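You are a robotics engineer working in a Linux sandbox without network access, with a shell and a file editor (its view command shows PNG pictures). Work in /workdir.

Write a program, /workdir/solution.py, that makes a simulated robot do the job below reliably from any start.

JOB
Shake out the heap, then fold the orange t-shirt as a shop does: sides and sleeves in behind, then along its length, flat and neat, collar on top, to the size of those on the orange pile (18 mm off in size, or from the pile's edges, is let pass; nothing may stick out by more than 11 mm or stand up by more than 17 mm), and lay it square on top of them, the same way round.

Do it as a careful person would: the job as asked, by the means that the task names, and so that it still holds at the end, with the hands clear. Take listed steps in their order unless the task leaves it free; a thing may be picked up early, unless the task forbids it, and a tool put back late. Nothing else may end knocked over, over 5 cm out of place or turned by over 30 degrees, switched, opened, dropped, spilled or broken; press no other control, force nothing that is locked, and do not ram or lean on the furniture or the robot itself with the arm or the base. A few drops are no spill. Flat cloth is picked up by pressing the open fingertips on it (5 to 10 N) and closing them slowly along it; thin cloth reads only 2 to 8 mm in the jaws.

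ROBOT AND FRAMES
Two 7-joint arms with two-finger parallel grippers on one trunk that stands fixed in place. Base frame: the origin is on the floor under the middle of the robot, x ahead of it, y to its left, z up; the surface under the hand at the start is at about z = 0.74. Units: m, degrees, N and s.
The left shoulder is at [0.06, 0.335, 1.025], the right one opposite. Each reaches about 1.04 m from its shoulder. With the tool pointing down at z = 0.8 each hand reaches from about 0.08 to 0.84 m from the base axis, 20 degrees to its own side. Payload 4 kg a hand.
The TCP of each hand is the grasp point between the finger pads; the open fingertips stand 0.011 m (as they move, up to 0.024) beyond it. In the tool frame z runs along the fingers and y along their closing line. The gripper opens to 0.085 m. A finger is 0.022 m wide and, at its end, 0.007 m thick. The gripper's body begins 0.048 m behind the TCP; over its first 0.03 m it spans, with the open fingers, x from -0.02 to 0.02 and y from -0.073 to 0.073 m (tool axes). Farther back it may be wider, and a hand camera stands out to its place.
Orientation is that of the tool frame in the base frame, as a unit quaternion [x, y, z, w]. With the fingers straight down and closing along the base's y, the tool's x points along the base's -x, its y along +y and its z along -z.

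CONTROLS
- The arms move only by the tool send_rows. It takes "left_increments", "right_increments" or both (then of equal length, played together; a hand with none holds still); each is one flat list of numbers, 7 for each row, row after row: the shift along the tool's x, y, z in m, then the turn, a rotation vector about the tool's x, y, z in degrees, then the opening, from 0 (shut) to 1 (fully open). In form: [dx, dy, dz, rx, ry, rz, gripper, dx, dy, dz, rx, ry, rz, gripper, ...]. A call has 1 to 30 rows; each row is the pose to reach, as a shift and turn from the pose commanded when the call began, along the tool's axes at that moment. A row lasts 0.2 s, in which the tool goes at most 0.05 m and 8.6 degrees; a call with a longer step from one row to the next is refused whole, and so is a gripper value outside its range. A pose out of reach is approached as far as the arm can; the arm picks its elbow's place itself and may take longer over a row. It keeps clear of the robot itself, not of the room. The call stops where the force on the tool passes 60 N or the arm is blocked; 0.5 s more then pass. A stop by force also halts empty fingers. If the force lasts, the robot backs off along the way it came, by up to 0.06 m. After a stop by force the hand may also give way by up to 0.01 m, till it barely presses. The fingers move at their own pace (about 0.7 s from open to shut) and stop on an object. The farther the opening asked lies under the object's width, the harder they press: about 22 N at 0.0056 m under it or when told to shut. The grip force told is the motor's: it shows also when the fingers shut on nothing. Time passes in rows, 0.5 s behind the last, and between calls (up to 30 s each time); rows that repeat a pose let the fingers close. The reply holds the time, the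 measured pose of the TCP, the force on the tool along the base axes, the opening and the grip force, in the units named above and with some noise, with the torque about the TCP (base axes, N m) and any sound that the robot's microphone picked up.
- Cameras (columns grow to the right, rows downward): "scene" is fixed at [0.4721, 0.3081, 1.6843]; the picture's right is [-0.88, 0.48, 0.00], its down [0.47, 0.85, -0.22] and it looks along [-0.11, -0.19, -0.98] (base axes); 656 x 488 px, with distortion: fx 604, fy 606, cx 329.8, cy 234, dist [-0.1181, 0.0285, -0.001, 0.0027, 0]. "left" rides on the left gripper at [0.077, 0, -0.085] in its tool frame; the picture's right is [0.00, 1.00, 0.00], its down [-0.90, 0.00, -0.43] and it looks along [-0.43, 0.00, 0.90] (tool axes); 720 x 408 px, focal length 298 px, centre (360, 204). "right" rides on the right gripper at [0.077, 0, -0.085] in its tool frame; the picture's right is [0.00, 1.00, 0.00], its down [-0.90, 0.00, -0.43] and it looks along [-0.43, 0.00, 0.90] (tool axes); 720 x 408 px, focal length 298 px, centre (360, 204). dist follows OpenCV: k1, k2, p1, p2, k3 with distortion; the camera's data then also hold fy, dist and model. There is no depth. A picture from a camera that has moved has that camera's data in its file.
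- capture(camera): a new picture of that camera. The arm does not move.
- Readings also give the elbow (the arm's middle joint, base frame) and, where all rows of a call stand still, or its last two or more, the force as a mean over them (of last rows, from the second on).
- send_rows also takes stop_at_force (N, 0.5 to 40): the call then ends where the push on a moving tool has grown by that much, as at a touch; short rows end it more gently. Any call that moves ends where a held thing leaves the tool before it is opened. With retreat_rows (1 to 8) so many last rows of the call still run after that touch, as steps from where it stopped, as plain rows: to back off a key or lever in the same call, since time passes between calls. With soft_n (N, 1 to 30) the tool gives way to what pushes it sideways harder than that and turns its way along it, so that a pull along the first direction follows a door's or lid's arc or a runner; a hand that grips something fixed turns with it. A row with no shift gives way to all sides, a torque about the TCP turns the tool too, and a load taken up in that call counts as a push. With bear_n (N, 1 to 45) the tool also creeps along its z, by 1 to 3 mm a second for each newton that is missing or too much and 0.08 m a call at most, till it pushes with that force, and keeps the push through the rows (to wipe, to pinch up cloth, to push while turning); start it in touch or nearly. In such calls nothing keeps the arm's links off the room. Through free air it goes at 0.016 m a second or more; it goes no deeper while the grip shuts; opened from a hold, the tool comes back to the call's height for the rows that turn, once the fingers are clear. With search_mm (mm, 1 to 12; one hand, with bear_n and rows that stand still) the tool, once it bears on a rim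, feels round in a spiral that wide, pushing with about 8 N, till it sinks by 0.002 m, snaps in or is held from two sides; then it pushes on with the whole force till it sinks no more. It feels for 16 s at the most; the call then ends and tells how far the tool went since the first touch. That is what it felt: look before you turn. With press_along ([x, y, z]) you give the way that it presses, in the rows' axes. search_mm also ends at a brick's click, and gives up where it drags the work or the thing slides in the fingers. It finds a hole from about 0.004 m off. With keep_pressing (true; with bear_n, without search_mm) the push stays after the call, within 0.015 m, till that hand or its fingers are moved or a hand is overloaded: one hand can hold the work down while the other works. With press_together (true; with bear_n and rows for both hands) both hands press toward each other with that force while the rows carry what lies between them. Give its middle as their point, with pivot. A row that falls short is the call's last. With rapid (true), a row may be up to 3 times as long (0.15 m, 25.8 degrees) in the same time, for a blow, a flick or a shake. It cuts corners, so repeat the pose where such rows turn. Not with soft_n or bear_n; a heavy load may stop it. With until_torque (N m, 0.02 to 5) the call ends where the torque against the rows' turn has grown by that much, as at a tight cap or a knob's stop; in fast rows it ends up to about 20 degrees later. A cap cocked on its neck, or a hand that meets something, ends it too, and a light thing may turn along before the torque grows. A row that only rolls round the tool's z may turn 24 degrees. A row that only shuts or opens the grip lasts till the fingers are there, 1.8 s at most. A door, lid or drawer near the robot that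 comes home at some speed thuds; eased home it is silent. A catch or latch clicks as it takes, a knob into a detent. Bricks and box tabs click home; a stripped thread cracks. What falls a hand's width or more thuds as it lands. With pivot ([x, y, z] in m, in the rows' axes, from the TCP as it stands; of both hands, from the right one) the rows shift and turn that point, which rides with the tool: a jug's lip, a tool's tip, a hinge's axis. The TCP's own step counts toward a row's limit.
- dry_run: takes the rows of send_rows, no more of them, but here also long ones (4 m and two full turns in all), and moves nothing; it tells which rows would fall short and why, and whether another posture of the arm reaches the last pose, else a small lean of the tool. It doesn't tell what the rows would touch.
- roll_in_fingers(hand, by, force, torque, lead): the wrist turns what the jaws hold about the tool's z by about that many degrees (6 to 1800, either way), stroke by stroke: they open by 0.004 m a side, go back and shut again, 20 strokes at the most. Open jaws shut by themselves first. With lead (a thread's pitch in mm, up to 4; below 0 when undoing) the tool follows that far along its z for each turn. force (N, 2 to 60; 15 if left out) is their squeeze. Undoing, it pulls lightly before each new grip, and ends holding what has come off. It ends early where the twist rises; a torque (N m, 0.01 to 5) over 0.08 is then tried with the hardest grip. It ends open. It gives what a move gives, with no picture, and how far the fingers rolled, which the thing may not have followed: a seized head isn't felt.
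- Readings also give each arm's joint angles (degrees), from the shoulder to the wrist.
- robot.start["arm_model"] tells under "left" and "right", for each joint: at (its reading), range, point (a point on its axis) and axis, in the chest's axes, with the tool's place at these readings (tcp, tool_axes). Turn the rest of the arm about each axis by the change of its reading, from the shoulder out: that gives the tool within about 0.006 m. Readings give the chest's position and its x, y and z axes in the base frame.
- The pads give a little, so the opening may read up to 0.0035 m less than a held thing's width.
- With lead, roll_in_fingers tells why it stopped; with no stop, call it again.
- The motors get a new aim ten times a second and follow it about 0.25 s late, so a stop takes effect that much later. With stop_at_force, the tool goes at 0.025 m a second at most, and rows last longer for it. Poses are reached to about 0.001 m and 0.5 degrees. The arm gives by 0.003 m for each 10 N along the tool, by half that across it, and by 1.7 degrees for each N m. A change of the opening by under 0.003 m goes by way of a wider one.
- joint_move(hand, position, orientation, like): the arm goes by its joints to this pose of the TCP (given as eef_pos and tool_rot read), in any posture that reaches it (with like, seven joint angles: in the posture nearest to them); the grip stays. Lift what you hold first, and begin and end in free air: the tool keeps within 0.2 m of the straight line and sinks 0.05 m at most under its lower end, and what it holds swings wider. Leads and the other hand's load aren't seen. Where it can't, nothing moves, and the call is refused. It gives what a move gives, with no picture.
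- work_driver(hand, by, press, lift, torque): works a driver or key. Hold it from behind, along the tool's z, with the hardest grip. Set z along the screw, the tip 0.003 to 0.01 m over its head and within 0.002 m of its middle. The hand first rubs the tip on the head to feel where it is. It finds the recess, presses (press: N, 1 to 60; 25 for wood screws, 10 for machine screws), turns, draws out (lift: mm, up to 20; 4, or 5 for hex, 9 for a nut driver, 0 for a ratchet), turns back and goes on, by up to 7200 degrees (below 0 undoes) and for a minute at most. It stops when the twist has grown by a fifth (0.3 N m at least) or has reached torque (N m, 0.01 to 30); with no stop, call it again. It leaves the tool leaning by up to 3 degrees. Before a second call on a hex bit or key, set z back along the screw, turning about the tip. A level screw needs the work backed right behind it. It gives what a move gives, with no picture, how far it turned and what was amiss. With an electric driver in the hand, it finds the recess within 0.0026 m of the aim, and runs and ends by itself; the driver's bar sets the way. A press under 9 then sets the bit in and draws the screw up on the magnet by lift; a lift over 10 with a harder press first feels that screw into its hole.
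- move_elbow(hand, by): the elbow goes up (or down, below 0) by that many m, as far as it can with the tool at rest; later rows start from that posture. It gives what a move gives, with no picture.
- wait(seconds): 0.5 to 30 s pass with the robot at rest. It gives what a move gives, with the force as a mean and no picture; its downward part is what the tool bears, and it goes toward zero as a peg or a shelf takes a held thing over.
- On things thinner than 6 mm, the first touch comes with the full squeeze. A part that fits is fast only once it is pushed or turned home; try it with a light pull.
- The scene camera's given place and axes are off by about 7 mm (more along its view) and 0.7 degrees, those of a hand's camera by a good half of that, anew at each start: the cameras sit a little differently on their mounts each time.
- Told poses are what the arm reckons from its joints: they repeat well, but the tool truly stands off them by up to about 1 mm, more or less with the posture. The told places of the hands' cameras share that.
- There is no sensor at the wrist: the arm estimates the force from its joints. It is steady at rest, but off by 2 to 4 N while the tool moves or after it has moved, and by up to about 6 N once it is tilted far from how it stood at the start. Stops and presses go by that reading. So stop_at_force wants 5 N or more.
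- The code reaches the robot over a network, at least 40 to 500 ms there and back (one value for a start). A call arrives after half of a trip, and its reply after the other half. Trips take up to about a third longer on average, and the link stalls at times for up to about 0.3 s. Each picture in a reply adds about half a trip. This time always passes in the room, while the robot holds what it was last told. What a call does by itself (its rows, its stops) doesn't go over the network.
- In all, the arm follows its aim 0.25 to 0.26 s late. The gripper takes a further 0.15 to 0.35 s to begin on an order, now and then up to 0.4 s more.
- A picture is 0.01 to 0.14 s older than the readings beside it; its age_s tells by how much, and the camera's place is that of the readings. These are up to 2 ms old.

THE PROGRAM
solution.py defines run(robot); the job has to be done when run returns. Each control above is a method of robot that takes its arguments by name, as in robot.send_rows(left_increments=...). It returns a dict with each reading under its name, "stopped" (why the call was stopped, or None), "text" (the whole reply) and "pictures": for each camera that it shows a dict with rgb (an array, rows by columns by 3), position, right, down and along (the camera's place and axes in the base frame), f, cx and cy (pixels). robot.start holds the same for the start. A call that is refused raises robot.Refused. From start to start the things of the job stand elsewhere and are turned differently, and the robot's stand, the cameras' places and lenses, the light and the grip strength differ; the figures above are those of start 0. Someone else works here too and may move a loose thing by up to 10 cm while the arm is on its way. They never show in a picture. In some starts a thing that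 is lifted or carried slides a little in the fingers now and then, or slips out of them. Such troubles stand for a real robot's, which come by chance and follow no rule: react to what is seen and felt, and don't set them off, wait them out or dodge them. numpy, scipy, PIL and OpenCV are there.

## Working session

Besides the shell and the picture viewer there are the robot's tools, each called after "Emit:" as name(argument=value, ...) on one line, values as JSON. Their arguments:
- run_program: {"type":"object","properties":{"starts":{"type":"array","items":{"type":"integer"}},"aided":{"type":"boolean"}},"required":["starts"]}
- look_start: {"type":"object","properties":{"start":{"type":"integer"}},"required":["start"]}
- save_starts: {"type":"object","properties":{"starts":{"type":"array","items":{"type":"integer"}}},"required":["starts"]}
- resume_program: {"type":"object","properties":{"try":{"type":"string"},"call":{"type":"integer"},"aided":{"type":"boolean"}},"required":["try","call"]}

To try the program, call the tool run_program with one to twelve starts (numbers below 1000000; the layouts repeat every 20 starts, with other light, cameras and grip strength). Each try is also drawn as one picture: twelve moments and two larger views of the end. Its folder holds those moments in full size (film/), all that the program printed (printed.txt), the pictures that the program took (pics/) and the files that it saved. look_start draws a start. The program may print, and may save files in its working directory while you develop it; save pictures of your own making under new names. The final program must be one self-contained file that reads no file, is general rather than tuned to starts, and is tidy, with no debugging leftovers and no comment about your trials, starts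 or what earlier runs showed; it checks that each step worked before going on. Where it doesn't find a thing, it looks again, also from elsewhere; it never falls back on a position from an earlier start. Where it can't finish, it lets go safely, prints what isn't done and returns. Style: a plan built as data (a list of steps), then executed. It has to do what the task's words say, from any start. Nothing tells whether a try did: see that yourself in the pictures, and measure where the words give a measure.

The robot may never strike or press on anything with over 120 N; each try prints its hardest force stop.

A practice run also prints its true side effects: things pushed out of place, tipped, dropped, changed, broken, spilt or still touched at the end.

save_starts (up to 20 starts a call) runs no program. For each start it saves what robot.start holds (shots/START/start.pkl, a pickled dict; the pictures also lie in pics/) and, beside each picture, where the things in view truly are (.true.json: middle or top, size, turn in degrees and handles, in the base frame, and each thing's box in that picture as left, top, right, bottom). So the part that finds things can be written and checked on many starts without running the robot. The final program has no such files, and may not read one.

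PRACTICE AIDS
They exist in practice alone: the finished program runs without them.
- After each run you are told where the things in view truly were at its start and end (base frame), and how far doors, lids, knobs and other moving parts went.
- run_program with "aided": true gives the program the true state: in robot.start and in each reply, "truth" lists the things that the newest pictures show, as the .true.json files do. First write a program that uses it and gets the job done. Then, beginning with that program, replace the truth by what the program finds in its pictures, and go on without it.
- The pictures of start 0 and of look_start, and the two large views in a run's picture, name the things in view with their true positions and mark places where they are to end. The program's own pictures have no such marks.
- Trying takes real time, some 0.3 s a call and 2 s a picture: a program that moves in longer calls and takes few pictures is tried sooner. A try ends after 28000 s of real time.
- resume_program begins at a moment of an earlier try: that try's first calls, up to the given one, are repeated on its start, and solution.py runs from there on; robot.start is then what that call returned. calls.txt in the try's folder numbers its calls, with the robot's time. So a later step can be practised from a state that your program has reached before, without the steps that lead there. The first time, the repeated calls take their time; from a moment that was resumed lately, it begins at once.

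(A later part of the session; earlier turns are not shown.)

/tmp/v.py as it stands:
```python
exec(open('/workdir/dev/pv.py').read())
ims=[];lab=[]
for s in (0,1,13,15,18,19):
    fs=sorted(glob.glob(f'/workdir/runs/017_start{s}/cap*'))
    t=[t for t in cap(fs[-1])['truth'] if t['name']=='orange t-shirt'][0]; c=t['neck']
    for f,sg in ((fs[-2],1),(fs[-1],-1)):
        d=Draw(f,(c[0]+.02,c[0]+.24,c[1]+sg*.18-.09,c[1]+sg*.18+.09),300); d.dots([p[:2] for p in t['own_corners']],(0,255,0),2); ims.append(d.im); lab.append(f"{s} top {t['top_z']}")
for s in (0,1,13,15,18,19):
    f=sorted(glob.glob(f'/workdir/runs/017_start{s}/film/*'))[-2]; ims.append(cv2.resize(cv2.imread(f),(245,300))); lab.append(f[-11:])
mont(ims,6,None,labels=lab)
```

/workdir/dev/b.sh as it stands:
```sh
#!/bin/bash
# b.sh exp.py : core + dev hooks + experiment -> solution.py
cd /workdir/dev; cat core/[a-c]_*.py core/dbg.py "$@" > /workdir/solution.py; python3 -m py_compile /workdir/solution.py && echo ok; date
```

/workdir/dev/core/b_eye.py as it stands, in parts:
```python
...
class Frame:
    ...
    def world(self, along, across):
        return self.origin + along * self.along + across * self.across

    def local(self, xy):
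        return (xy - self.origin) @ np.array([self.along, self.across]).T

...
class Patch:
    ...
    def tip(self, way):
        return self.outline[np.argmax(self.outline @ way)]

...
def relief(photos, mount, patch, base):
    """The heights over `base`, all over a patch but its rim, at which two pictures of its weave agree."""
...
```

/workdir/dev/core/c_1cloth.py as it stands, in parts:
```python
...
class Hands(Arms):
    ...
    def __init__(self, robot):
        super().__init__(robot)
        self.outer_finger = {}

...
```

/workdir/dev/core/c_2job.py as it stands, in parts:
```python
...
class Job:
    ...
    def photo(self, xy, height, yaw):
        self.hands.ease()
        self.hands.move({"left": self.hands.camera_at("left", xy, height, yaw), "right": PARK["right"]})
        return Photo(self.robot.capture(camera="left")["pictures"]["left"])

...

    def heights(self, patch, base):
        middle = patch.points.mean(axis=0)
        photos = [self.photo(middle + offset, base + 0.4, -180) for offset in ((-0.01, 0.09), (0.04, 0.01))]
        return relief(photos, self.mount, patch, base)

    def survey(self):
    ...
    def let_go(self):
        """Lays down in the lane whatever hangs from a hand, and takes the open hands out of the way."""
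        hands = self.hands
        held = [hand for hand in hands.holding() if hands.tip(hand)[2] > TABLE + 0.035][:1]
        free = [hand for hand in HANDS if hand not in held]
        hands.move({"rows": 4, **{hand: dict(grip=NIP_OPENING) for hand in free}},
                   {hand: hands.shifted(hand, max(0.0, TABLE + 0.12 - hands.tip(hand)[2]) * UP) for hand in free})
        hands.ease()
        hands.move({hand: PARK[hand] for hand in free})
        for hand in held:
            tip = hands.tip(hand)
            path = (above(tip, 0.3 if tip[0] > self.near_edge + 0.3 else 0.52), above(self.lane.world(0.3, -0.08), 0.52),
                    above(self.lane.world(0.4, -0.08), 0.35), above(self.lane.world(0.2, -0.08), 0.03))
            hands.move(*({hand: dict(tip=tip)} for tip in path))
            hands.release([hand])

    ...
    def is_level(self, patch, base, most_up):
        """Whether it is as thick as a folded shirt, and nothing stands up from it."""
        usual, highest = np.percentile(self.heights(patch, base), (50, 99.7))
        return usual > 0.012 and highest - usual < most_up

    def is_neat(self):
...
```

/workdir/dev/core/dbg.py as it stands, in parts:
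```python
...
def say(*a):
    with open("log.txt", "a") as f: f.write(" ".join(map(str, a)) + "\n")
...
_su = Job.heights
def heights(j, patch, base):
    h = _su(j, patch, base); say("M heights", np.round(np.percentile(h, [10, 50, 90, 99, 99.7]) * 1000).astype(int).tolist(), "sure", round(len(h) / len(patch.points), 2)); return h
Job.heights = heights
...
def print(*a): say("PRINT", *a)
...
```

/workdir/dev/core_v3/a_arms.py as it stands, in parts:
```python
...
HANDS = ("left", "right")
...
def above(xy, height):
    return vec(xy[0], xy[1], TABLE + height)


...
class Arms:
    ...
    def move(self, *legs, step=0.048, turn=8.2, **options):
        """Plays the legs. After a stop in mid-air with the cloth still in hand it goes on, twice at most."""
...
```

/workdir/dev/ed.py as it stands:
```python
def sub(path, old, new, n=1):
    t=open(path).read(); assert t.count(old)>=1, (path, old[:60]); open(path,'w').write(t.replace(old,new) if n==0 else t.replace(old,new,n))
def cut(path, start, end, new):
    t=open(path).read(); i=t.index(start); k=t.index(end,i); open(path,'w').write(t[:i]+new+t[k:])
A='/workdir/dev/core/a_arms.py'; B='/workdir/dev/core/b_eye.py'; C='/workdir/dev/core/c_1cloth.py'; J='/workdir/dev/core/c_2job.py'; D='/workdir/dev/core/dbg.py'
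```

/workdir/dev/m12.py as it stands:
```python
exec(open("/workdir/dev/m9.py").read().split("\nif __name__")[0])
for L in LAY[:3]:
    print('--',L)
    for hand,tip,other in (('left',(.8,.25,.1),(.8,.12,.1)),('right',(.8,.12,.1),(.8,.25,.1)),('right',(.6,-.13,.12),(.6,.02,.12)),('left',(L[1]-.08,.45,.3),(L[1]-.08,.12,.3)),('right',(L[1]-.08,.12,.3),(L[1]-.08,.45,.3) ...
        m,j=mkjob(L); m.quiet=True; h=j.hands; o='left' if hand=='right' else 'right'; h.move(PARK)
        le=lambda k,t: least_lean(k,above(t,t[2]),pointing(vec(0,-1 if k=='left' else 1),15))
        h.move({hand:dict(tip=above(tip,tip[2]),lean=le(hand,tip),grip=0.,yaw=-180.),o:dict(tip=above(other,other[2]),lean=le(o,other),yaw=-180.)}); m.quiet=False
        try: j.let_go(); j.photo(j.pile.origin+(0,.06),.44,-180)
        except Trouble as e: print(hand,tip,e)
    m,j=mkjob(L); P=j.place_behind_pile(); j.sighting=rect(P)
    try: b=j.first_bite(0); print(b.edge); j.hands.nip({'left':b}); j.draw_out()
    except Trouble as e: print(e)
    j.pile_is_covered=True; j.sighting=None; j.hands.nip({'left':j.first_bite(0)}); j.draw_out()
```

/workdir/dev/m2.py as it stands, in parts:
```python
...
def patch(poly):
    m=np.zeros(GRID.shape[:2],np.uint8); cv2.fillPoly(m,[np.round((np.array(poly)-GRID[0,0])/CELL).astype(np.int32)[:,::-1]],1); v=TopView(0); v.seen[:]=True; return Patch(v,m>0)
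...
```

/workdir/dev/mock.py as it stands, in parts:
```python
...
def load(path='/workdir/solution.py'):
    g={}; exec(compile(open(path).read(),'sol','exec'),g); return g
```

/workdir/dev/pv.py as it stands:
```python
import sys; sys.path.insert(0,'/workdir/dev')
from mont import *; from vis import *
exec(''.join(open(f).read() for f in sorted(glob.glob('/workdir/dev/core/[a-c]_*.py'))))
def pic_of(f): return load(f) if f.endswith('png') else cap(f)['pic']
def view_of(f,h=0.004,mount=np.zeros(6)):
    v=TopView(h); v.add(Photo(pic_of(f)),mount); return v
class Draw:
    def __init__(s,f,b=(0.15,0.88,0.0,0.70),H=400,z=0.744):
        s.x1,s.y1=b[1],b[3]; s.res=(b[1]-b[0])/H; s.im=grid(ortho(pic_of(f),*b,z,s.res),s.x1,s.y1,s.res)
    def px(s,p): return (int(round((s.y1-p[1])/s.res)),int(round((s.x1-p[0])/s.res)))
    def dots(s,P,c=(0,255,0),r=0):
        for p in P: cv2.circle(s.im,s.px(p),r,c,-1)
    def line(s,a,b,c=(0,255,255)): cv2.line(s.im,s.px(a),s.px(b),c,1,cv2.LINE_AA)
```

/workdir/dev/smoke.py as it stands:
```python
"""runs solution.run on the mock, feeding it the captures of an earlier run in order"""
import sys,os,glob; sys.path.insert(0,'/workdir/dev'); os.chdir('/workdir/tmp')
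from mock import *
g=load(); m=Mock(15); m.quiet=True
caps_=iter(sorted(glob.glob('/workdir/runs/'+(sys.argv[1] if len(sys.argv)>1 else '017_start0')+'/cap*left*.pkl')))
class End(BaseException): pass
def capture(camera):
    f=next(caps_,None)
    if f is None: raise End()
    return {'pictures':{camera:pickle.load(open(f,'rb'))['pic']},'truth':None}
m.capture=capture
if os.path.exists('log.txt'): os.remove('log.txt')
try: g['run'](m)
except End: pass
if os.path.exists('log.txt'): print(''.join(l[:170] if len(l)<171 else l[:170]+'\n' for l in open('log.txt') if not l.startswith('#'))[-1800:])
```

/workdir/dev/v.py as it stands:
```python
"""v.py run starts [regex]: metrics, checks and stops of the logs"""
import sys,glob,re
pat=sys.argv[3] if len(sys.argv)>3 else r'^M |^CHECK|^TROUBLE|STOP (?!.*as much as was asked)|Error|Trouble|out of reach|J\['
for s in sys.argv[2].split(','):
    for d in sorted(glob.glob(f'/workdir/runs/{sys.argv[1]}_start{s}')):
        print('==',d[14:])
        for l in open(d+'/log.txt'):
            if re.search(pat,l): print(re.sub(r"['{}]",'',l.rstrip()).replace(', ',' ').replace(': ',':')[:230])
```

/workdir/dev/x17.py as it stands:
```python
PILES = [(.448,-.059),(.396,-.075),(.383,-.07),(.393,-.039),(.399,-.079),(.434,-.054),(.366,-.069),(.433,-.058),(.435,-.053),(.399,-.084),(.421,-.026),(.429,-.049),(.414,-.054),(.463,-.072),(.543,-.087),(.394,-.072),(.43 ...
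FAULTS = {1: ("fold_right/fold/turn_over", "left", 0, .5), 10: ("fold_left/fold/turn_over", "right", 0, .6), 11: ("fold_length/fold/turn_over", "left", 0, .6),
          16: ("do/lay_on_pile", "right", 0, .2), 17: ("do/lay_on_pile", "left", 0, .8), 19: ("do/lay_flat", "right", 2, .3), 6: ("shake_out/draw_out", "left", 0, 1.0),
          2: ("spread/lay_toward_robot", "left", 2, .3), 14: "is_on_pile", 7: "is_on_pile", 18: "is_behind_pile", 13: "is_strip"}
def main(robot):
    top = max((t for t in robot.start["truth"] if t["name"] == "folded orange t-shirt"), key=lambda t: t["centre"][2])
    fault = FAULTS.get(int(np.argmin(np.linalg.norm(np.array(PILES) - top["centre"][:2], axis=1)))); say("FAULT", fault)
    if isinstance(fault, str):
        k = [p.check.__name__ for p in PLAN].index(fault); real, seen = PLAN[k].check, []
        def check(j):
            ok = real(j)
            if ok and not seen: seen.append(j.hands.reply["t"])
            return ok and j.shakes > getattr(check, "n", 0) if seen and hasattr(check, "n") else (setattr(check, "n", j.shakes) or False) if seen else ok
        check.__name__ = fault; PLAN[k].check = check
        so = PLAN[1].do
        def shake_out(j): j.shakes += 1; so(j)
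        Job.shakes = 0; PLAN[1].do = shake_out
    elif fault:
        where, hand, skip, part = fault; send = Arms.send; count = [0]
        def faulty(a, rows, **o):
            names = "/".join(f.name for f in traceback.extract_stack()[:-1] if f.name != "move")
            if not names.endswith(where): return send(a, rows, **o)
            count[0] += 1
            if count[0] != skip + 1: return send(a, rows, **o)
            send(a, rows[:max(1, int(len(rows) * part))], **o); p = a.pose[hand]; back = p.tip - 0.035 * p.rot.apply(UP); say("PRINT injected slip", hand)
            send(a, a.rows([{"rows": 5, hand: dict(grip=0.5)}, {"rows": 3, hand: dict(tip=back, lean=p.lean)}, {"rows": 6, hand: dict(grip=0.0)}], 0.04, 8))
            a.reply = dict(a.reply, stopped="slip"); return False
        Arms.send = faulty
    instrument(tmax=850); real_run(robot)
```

```bash
cd /workdir/dev; python3 - <<'E'
from ed import *
sub(C,"self.outer_finger = {}","self.outer_finger = dict.fromkeys(HANDS, 1.0)")
sub(J,"""            path = (above(tip, 0.3 if tip[0] > self.near_edge + 0.3 else 0.52), above(self.lane.world(0.3, -0.08), 0.52),""",
"""            path = (above(tip, 0.2 if tip[0] > self.near_edge + 0.3 else 0.52), above(self.lane.world(0.3, -0.08), 0.52),""")
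E
sh b.sh x17.py; python3 m12.py 2>&1 | cut -c1-220 | head -70
```

```text
ok
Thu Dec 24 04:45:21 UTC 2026
-- (1, 0.205, 0.635, (0.37, -0.07, 3))
call 7 let_go {'shelf': (0.02, 'fore', 'l', (0.71, 0.25, 1.06))}
call 9 photo {'left j2': (-0.941,)}
call 9 photo {'left j2': (-0.937,)}
left (0.12499999999999999, 0.45, 0.3) the left hand cannot reach [0.12 0.45 1.26]
call 5 let_go {'left j2': (-17.448,)}
call 5 let_go {'shelf': (-0.01, 'mod', 'l', (0.69, 0.55, 1.21))}
call 6 let_go {'shelf': (0.016, 'mod', 'l', (0.65, 0.55, 1.19))}
call 7 let_go {'shelf': (0.021, 'mod', 'r', (0.69, 0.09, 1.17))}
call 9 photo {'left j2': (-0.952,)}
[0.752 0.058]
call 5 draw_out {'left j2': (-2.593,)}
call 13 draw_out {'left j3': (73.884,)}
-- (14, 0.305, 0.585, (0.543, -0.087, 6))
call 7 let_go {'left j2': (-7.989,), 'left j3': (-70.443,)}
call 5 let_go {'left j2': (-5.134,)}
[0.824 0.05 ]
call 10 pinch/nip {'arms': (0.04, 'wrist', 'cam')}
-- (5, 0.205, 0.635, (0.414, -0.054, 27))
call 1 photo {'left j2': (-0.161,), 'left j6': (114.27,)}
call 7 let_go {'shelf': (0.02, 'fore', 'l', (0.71, 0.26, 1.06))}
call 1 photo {'left j2': (-0.161,), 'left j6': (114.27,)}
call 1 photo {'left j2': (-0.161,), 'left j6': (114.27,)}
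call 1 photo {'left j2': (-0.161,), 'left j6': (114.27,)}
left (0.12499999999999999, 0.45, 0.3) the left hand cannot reach [0.12 0.45 1.26]
call 1 photo {'left j2': (-0.161,), 'left j6': (114.27,)}
call 1 photo {'left j2': (-0.161,), 'left j6': (114.27,)}
call 5 let_go {'shelf': (-0.01, 'mod', 'l', (0.69, 0.55, 1.21))}
call 6 let_go {'shelf': (0.016, 'mod', 'l', (0.65, 0.55, 1.19))}
call 7 let_go {'shelf': (0.021, 'mod', 'r', (0.69, 0.09, 1.17))}
call 1 photo {'left j2': (-0.161,), 'left j6': (114.27,)}
[0.82  0.028]
call 13 draw_out {'left j3': (142.452,)}
```

```bash
cd /workdir/dev; python3 - <<'E'
from ed import *
sub(J,"""            tip = hands.tip(hand)
            path = (above(tip, 0.2 if tip[0] > self.near_edge + 0.3 else 0.52), above(self.lane.world(0.3, -0.08), 0.52),
                    above(self.lane.world(0.4, -0.08), 0.35), above(self.lane.world(0.2, -0.08), 0.03))
            hands.move(*({hand: dict(tip=tip)} for tip in path))
""","""            along, across = self.lane.local(hands.tip(hand)[:2])
            path = (max(along, -0.03), across, 0.2 if along > 0.3 else 0.52), (0.3, -0.08, 0.52), (0.4, -0.08, 0.35), (0.2, -0.08, 0.03)
            hands.move(*({hand: dict(tip=above(self.lane.world(*place), height))} for *place, height in path))
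""")
E
sh b.sh x17.py; python3 m12.py 2>&1 | cut -c1-220 | grep -v photo | head -40; python3 smoke.py 052_start40 2>&1 | tail -20
```

```text
ok
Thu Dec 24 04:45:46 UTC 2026
-- (1, 0.205, 0.635, (0.37, -0.07, 3))
call 7 let_go {'shelf': (0.02, 'fore', 'l', (0.71, 0.25, 1.06))}
call 7 let_go {'left j2': (-8.067,), 'left j3': (-70.361,), 'shelf': (0.037, 'fore', 'l', (0.6, 0.25, 1.11))}
call 5 let_go {'left j2': (-17.448,)}
call 5 let_go {'shelf': (-0.01, 'mod', 'l', (0.69, 0.55, 1.21))}
call 6 let_go {'shelf': (0.016, 'mod', 'l', (0.65, 0.55, 1.19))}
call 7 let_go {'shelf': (0.021, 'mod', 'r', (0.69, 0.09, 1.17))}
[0.752 0.058]
call 5 draw_out {'left j2': (-2.593,)}
call 13 draw_out {'left j3': (73.884,)}
-- (14, 0.305, 0.585, (0.543, -0.087, 6))
call 7 let_go {'left j2': (-1.251,)}
call 5 let_go {'left j2': (-5.134,)}
[0.824 0.05 ]
call 10 pinch/nip {'arms': (0.04, 'wrist', 'cam')}
-- (5, 0.205, 0.635, (0.414, -0.054, 27))
call 7 let_go {'shelf': (0.02, 'fore', 'l', (0.71, 0.26, 1.06))}
call 7 let_go {'shelf': (0.037, 'fore', 'l', (0.6, 0.29, 1.11))}
call 5 let_go {'shelf': (-0.01, 'mod', 'l', (0.69, 0.55, 1.21))}
call 6 let_go {'shelf': (0.016, 'mod', 'l', (0.65, 0.55, 1.19))}
call 7 let_go {'shelf': (0.021, 'mod', 'r', (0.69, 0.09, 1.17))}
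[0.82  0.028]
call 13 draw_out {'left j3': (142.452,)}
EXC TypeError("'NoneType' object is not iterable")
Traceback (most recent call last):
  File "sol", line 1213, in run
  File "sol", line 1274, in main
TypeError: 'NoneType' object is not iterable
```

```bash
cd /workdir/dev; python3 - <<'E'
from ed import *
sub('x17.py',"""    top = max((t for t in robot.start["truth"] if t["name"] == "folded orange t-shirt"), key=lambda t: t["centre"][2])
    fault = FAULTS.get(int(np.argmin(np.linalg.norm(np.array(PILES) - top["centre"][:2], axis=1)))); say("FAULT", fault)
""","""    if os.environ.get("LAY"): fault = FAULTS[int(os.environ["LAY"])]
    else:
        top = max((t for t in robot.start["truth"] if t["name"] == "folded orange t-shirt"), key=lambda t: t["centre"][2])
        fault = FAULTS.get(int(np.argmin(np.linalg.norm(np.array(PILES) - top["centre"][:2], axis=1))))
    say("FAULT", fault)
""")
E
sh b.sh x17.py; for l in 1 14 6; do echo "=== $l"; LAY=$l timeout 500 python3 smoke.py 052_start40 2>&1 | tail -14; done
python3 - <<'E'
import json,glob,numpy as np
exec(open('/workdir/dev/x17.py').read().split('def main')[0])
for s in range(20):
    import pickle
    d=pickle.load(open(f'/workdir/shots/{s}/start.pkl','rb'))
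    t=d.get('truth')
    if t is None:
        t=json.load(open(glob.glob(f'/workdir/shots/{s}/pics/*scene*.true.json')[0])); t=t if isinstance(t,list) else t.get('things',t)
    top=max((x for x in t if x['name']=='folded orange t-shirt'),key=lambda x:x['centre'][2])
    print(s,int(np.argmin(np.linalg.norm(np.array(PILES)-top['centre'][:2],axis=1))),end='; ')
E
```

```text
ok
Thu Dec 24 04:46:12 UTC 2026
=== 1
PRINT Not right yet: smooth out the left sleeve.
CHECKEXC Trouble('an edge of the shirt is not where it should be')
CHECK lies_aslant False (back)
CHECKEXC Trouble('an edge of the shirt is not where it should be')
CHECK is_half_folded False (back)
CHECK has_right_sleeve_out False (back)
CHECK is_face_down False (back)
CHECK is_flat False (back)
CHECK is_spread False (back)
CHECK sees_shirt True (back)
STEP shake_out call 171 t 323
PRINT shake_out: no end of the shirt is free.
PRINT Not right yet: shake out the heap.

=== 14
CHECK lies_straight True 
STEP fold_length call 160 t 325
M packet [233, 214] out 4 pile [232, 209] off [269, 234] -10.3 over 286 let 780
M heights [13, 26, 37, 41, 42] sure 0.83
CHECK is_neat True 
STEP slide_behind call 172 t 349
M packet [235, 213] out 5 pile [233, 210] off [281, 0] 0.3 over 285 let 742
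CHECK is_behind_pile True 
STEP lay_on_pile call 180 t 364
M packet [240, 216] out 3 pile [232, 209] off [4, -3] -0.3 over 8 let 791
M heights [15, 27, 36, 43, 54] sure 0.86
CHECK is_on_pile False 
PRINT Not right yet: lay it on the pile.

=== 6
CHECK lies_straight True 
STEP fold_length call 162 t 329
M packet [233, 214] out 4 pile [232, 209] off [269, 234] -10.3 over 286 let 780
M heights [13, 26, 37, 41, 42] sure 0.83
CHECK is_neat True 
STEP slide_behind call 174 t 353
M packet [235, 213] out 5 pile [233, 210] off [281, 0] 0.3 over 285 let 742
CHECK is_behind_pile True 
STEP lay_on_pile call 182 t 369
M packet [240, 216] out 3 pile [232, 209] off [4, -3] -0.3 over 8 let 791
M heights [15, 27, 36, 43, 54] sure 0.86
CHECK is_on_pile False 
PRINT Not right yet: lay it on the pile.

0 0; 1 1; 2 2; 3 3; 4 4; 5 5; 6 6; 7 7; 8 8; 9 9; 10 10; 11 11; 12 12; 13 13; 14 14; 15 15; 16 16; 17 17; 18 18; 19 19; 
```

```bash
cd /workdir/dev; python3 v.py 052 40 '^M (packet|stands|heights)|CHECK' | tail -12; for s in 42 43 44 45 46 47 48 49 52 53 55; do python3 v.py 052 $s '^M (packet|stands|heights)|CHECK is_on' | tail -3; done
```

```text
CHECK is_flat True
CHECK is_face_down True
CHECK has_right_sleeve_out True (back)
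CHECK is_half_folded True
CHECK lies_aslant True
CHECK is_strip True
CHECK lies_straight True
M heights [13 26 37 41 42] at [-98 -86]
CHECK is_neat False
CHECK is_behind_pile True
M heights [14 27 35 39 40] at [-61 39]
CHECK is_on_pile True
M heights [10 25 35 40 41] at [-89 -85]
M heights [11 25 32 37 37] at [-45 5]
CHECK is_on_pile True
M heights [10 24 34 39 41] at [-93 -84]
CHECK is_on_pile False
M heights [9 23 29 34 35] at [-63 19]
M heights [10 21 29 32 33] at [-97 -93]
CHECK is_on_pile False
M heights [13 24 30 33 35] at [73 -79]
M heights [12 26 39 44 45] at [-85 81]
M heights [13 28 34 37 38] at [-54 63]
CHECK is_on_pile True
M heights [13 23 33 38 39] at [-92 -91]
M heights [13 23 30 33 33] at [-93 -43]
CHECK is_on_pile True
M heights [13 26 39 43 44] at [-96 -85]
CHECK is_on_pile False
M heights [11 23 32 37 38] at [-109 -101]
M heights [12 24 32 40 42] at [-94 -83]
CHECK is_on_pile False
M heights [10 22 28 32 32] at [-109 -63]
M heights [12 24 33 40 41] at [-76 -82]
M heights [10 19 27 31 32] at [-54 28]
CHECK is_on_pile True
M heights [15 26 33 36 36] at [-64 47]
M heights [14 24 31 33 34] at [-113 89]
CHECK is_on_pile True
== 052_start53
M heights [13 24 32 36 37] at [-95 -96]
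CHECK is_on_pile False
== 052_start55
M heights [15 26 36 40 41] at [-86 -80]
CHECK is_on_pile False
```

```bash
cd /workdir/runs/052_start40; ls | head -60; grep -n "cap \|STATE" log.txt | cut -c1-200 | tail -14; cd /workdir/dev; LAY=6 python3 smoke.py 052_start40 >/dev/null 2>&1; grep -n "cap \|STATE" ../tmp/log.txt | cut -c1-200 | tail -14; grep STATE ../tmp/log.txt ../runs/052_start40/log.txt
```

```text
calls.txt
cap_001_left_survey.pkl
cap_002_left_find_folded.pkl
cap_003_left_find_shirt.pkl
cap_004_left_find_shirt.pkl
cap_005_left_find_shirt.pkl
cap_006_left_find_shirt.pkl
cap_007_left_find_shirt.pkl
cap_008_left_find_shirt.pkl
cap_009_left_find_shirt.pkl
cap_010_left_find_shirt.pkl
cap_011_left_find_shirt.pkl
cap_012_left_calibrate.pkl
cap_013_left_calibrate.pkl
cap_014_left_calibrate.pkl
cap_015_left_find_shirt.pkl
cap_016_left_find_shirt.pkl
cap_017_left_find_shirt.pkl
cap_018_left_find_shirt.pkl
cap_019_left_find_shirt.pkl
cap_020_left_find_shirt.pkl
cap_021_left_find_shirt.pkl
cap_022_left_find_shirt.pkl
cap_023_left_find_shirt.pkl
cap_024_left_find_shirt.pkl
cap_025_left_find_folded.pkl
cap_026_left_find_shirt.pkl
cap_027_left_find_shirt.pkl
cap_028_left_find_shirt.pkl
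cap_029_left_find_shirt.pkl
cap_030_left_find_shirt.pkl
cap_031_left_find_shirt.pkl
cap_032_left_find_shirt.pkl
cap_033_left_find_shirt.pkl
cap_034_left_find_shirt.pkl
cap_035_left_find_shirt.pkl
cap_036_left_find_shirt.pkl
cap_037_left_find_shirt.pkl
cap_038_left_find_shirt.pkl
cap_039_left_find_shirt.pkl
cap_040_left_heights.pkl
cap_041_left_heights.pkl
cap_042_left_find_folded.pkl
cap_043_left_find_shirt.pkl
cap_044_left_find_folded.pkl
cap_045_left_find_folded.pkl
cap_046_left_find_folded.pkl
cap_047_left_heights.pkl
cap_048_left_heights.pkl
film
film.png
log.txt
pics
printed.txt
solution.py
192:#167 cap 35 left fold_left/look/find_shirt open 0.56 top 0.779
194:#169 cap 36 left fold_left/look/find_shirt open 0.56 top 0.779
196:#171 cap 37 left fold_left/look/find_shirt open 0.56 top 0.779
205:#177 cap 38 left slide_straight/look/find_shirt open 0.55 top 0.778
214:#183 cap 39 left fold_length/look_closely/find_shirt open 0.28 top 0.783
217:#185 cap 40 left stands_up/heights/heights open 0.28 top 0.783
219:#187 cap 41 left stands_up/heights/heights open 0.28 top 0.783
224:#189 cap 42 left slide_behind/find_pile/find_folded open 0.28 top 0.783
230:#195 cap 43 left slide_behind/look_closely/find_shirt open 0.28 top 0.785
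235:#197 cap 44 left lay_on_pile/find_pile/find_folded open 0.28 top 0.785
242:#204 cap 45 left do/metrics/find_folded open 0.29 top 0.817
247:#208 cap 46 left check/is_on_pile/find_folded open 0.29 top 0.817
250:#211 cap 47 left stands_up/heights/heights open 0.29 top 0.817
253:#214 cap 48 left stands_up/heights/heights open 0.29 top 0.817
174:#150 cap 35 left fold_left/look/find_shirt 
176:#152 cap 36 left fold_left/look/find_shirt 
178:#154 cap 37 left fold_left/look/find_shirt 
189:#162 cap 38 left slide_straight/look/find_shirt 
199:#169 cap 39 left fold_length/look_closely/find_shirt 
203:#172 cap 40 left is_level/heights/heights 
205:#174 cap 41 left is_level/heights/heights 
210:#176 cap 42 left slide_behind/find_pile/find_folded 
216:#182 cap 43 left slide_behind/look_closely/find_shirt 
221:#184 cap 44 left lay_on_pile/find_pile/find_folded 
229:#192 cap 45 left check/is_on_pile/find_folded 
234:#196 cap 46 left is_level/heights/heights 
236:#198 cap 47 left is_level/heights/heights 
243:#202 cap 48 left take_stock/look/find_shirt 
../tmp/log.txt:STATE {'tr': 0.311, 'lane': [0.254, 0.351], 'lw': 0.55, 'pile': [0.4416, -0.0546], 'pa': [0.9864, 0.1644], 'ps': [0.2318, 0.2095], 'mount': [0.0, 0.0, 0.0, 0.0, 0.0, 0.0]}
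../tmp/log.txt:STATE {'tr': 0.311, 'lane': [0.254, 0.351], 'lw': 0.55, 'pile': [0.4416, -0.0546], 'pa': [0.9864, 0.1644], 'ps': [0.2318, 0.2095], 'mount': [0.00196, -0.00559, -0.00078, 0.0019, 0.00834, -0.00456]}
../runs/052_start40/log.txt:STATE {'tr': 0.311, 'lane': [0.254, 0.351], 'lw': 0.55, 'pile': [0.4416, -0.0546], 'pa': [0.9864, 0.1644], 'ps': [0.2318, 0.2095], 'mount': [0.0, 0.0, 0.0, 0.0, 0.0, 0.0]}
../runs/052_start40/log.txt:STATE {'tr': 0.311, 'lane': [0.254, 0.351], 'lw': 0.55, 'pile': [0.4416, -0.0546], 'pa': [0.9864, 0.1644], 'ps': [0.2318, 0.2095], 'mount': [0.00196, -0.00559, -0.00078, 0.0019, 0.00834, -0.00456]}
```

```bash
cd /workdir; ls runs/052_start40/*.py 2>/dev/null; f=$(ls runs/052_start40/*.py | head -1); [ -n "$f" ] && sed -n '/^def relief/,/^# ---/p' $f
```

```text
runs/052_start40/solution.py
def relief(photos, mount, patch, base):
    """Points of a patch, clear of its rim, and the heights over `base` at which two pictures of its weave agree."""
    window = ndimage.find_objects(patch.mask.astype(int))[0]
    inner = ~widened(~patch.mask, 0.008)[window]
    heights = np.arange(-0.006, 0.065, 0.001)
    aside = flat(left_of(unit(np.subtract(photos[0].camera["position"], photos[1].camera["position"]))))

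    def misfit(height, slip):
        points = np.dstack([GRID[window], np.full(inner.shape, TABLE + base + height)])
        first, second = (ndimage.map_coordinates(photo.weave, photo.pixels(points + half * slip * aside, mount), order=1)
                         for photo, half in zip(photos, (-0.5, 0.5)))
        return ndimage.gaussian_filter(np.minimum((first - second) ** 2, 2.5), 0.0045 / CELL)

    trials = (np.array([misfit(height, slip) for height in heights]) for slip in np.linspace(-0.003, 0.003, 9))
    misfits = min(trials, key=lambda trial: trial.min(axis=0)[inner].mean())
    sure = inner & (misfits.min(axis=0) < 0.45)
    return GRID[window][sure], ndimage.median_filter(heights[misfits.argmin(axis=0)], 5)[sure]


# ---------------------------------------------------------------- handling cloth
```

```bash
cd /workdir; python3 - <<'E'
import pickle,glob
d=pickle.load(open('runs/052_start40/cap_046_left_find_folded.pkl','rb'))
for t in d['truth']: 
    if 'shirt' in t['name']: print(t)
E
cat runs/052_start40/printed.txt | head -30
```

```text
{'name': 'orange t-shirt', 'centre': [0.441, -0.062, 0.793], 'corners': [[0.333, 0.028, 0.791], [0.354, -0.171, 0.789], [0.581, -0.154, 0.778], [0.561, 0.063, 0.781]], 'top_z': 0.817, 'own_corners': [[0.565, 0.019, 0.787], [0.574, -0.093, 0.791], [0.422, -0.069, 0.797], [0.41, -0.065, 0.786]], 'lies_open': 0.29, 'neck': [0.555, -0.046, 0.788]}
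{'name': 'folded orange t-shirt', 'centre': [0.447, -0.059, 0.771], 'size': [0.215, 0.244, 0.021], 'yaw': -80.0, 'tilt': 0, 'foot_top_z': [0.761, 0.781]}
{'name': 'folded orange t-shirt', 'centre': [0.459, -0.047, 0.75], 'size': [0.215, 0.244, 0.021], 'yaw': -82.0, 'tilt': 0, 'foot_top_z': [0.738, 0.762]}
{'name': 'shirt tub', 'centre': [0.689, -0.362, 0.775], 'size': [0.31, 0.24, 0.07], 'yaw': -1.0, 'tilt': 0, 'foot_top_z': [0.74, 0.81]}
```

```bash
cd /workdir/dev; python3 - <<'E'
from ed import *
sub(J,'''    def heights(self, patch, base):
        middle = patch.points.mean(axis=0)
        photos = [self.photo(middle + offset, base + 0.4, -180) for offset in ((-0.01, 0.09), (0.04, 0.01))]
        return relief(photos, self.mount, patch, base)
''','''    def heights(self, patch, base, offsets):
        photos = [self.photo(patch.points.mean(axis=0) + offset, base + 0.4, -180) for offset in offsets]
        return relief(photos, self.mount, patch, base)
''')
sub(J,'''        """Whether it is as thick as a folded shirt, and nothing stands up from it."""
        usual, highest = np.percentile(self.heights(patch, base), (50, 99.7))
        return usual > 0.012 and highest - usual < most_up
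''','''        """Whether it is as thick as a folded shirt, and nothing stands up from it. In doubt it looks again from elsewhere."""
        for offsets in ((-0.01, 0.09), (0.04, 0.01)), ((-0.04, 0.02), (0.02, 0.09)):
            with suppress(Trouble):
                usual, highest = np.percentile(self.heights(patch, base, offsets), (50, 99.7))
                if usual > 0.012 and highest - usual < most_up:
                    return True
        return False
''')
sub(D,"def heights(j, patch, base):\n    h = _su(j, patch, base)","def heights(j, patch, base, o):\n    h = _su(j, patch, base, o)")
E
sh b.sh x17.py; LAY=6 timeout 500 python3 smoke.py 052_start40 2>&1 | tail -5; python3 m9.py 0 | cut -c1-200 | tail -20
```

```text
ok
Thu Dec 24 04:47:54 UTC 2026
CHECK is_behind_pile True 
STEP lay_on_pile call 182 t 369
M packet [240, 216] out 3 pile [232, 209] off [4, -3] -0.3 over 8 let 791
M heights [15, 27, 36, 43, 54] sure 0.86

-- (1, 0.205, 0.635, (0.37, -0.07, 3)) tr 0.289 aslant [0.87  0.402] 40 straight [0.78 0.19]
call 7 lay_flat {'left j2': (-4.243,)}
call 22 lay_toward_robot/spread/turn_face_down {'shelf': (0.038, 'mod', 'l', (0.59, 0.42, 1.18))}
call 26 lay_toward_robot/spread/turn_face_down {'shelf': (0.024, 'cam', 'l', (0.65, 0.55, 1.23))}
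call 54 photo/look/slide_aslant {'shelf': (0.035, 'fore', 'l', (0.7, 0.27, 1.07))}
call 60 photo/look/fold_left {'shelf': (0.029, 'fore', 'l', (0.71, 0.29, 1.07))}
call 68 come_down/pinch/nip {'arms': (0.037, 'wrist', 'wrist')}
call 85 slip_off/lay_on_pile {'arms': (0.04, 'wrist', 'cam'), 'left j3': (-71.573,)}
call 86 photo/is_on_pile {'left j5': (-161.196,)}
281.79999999999984
```

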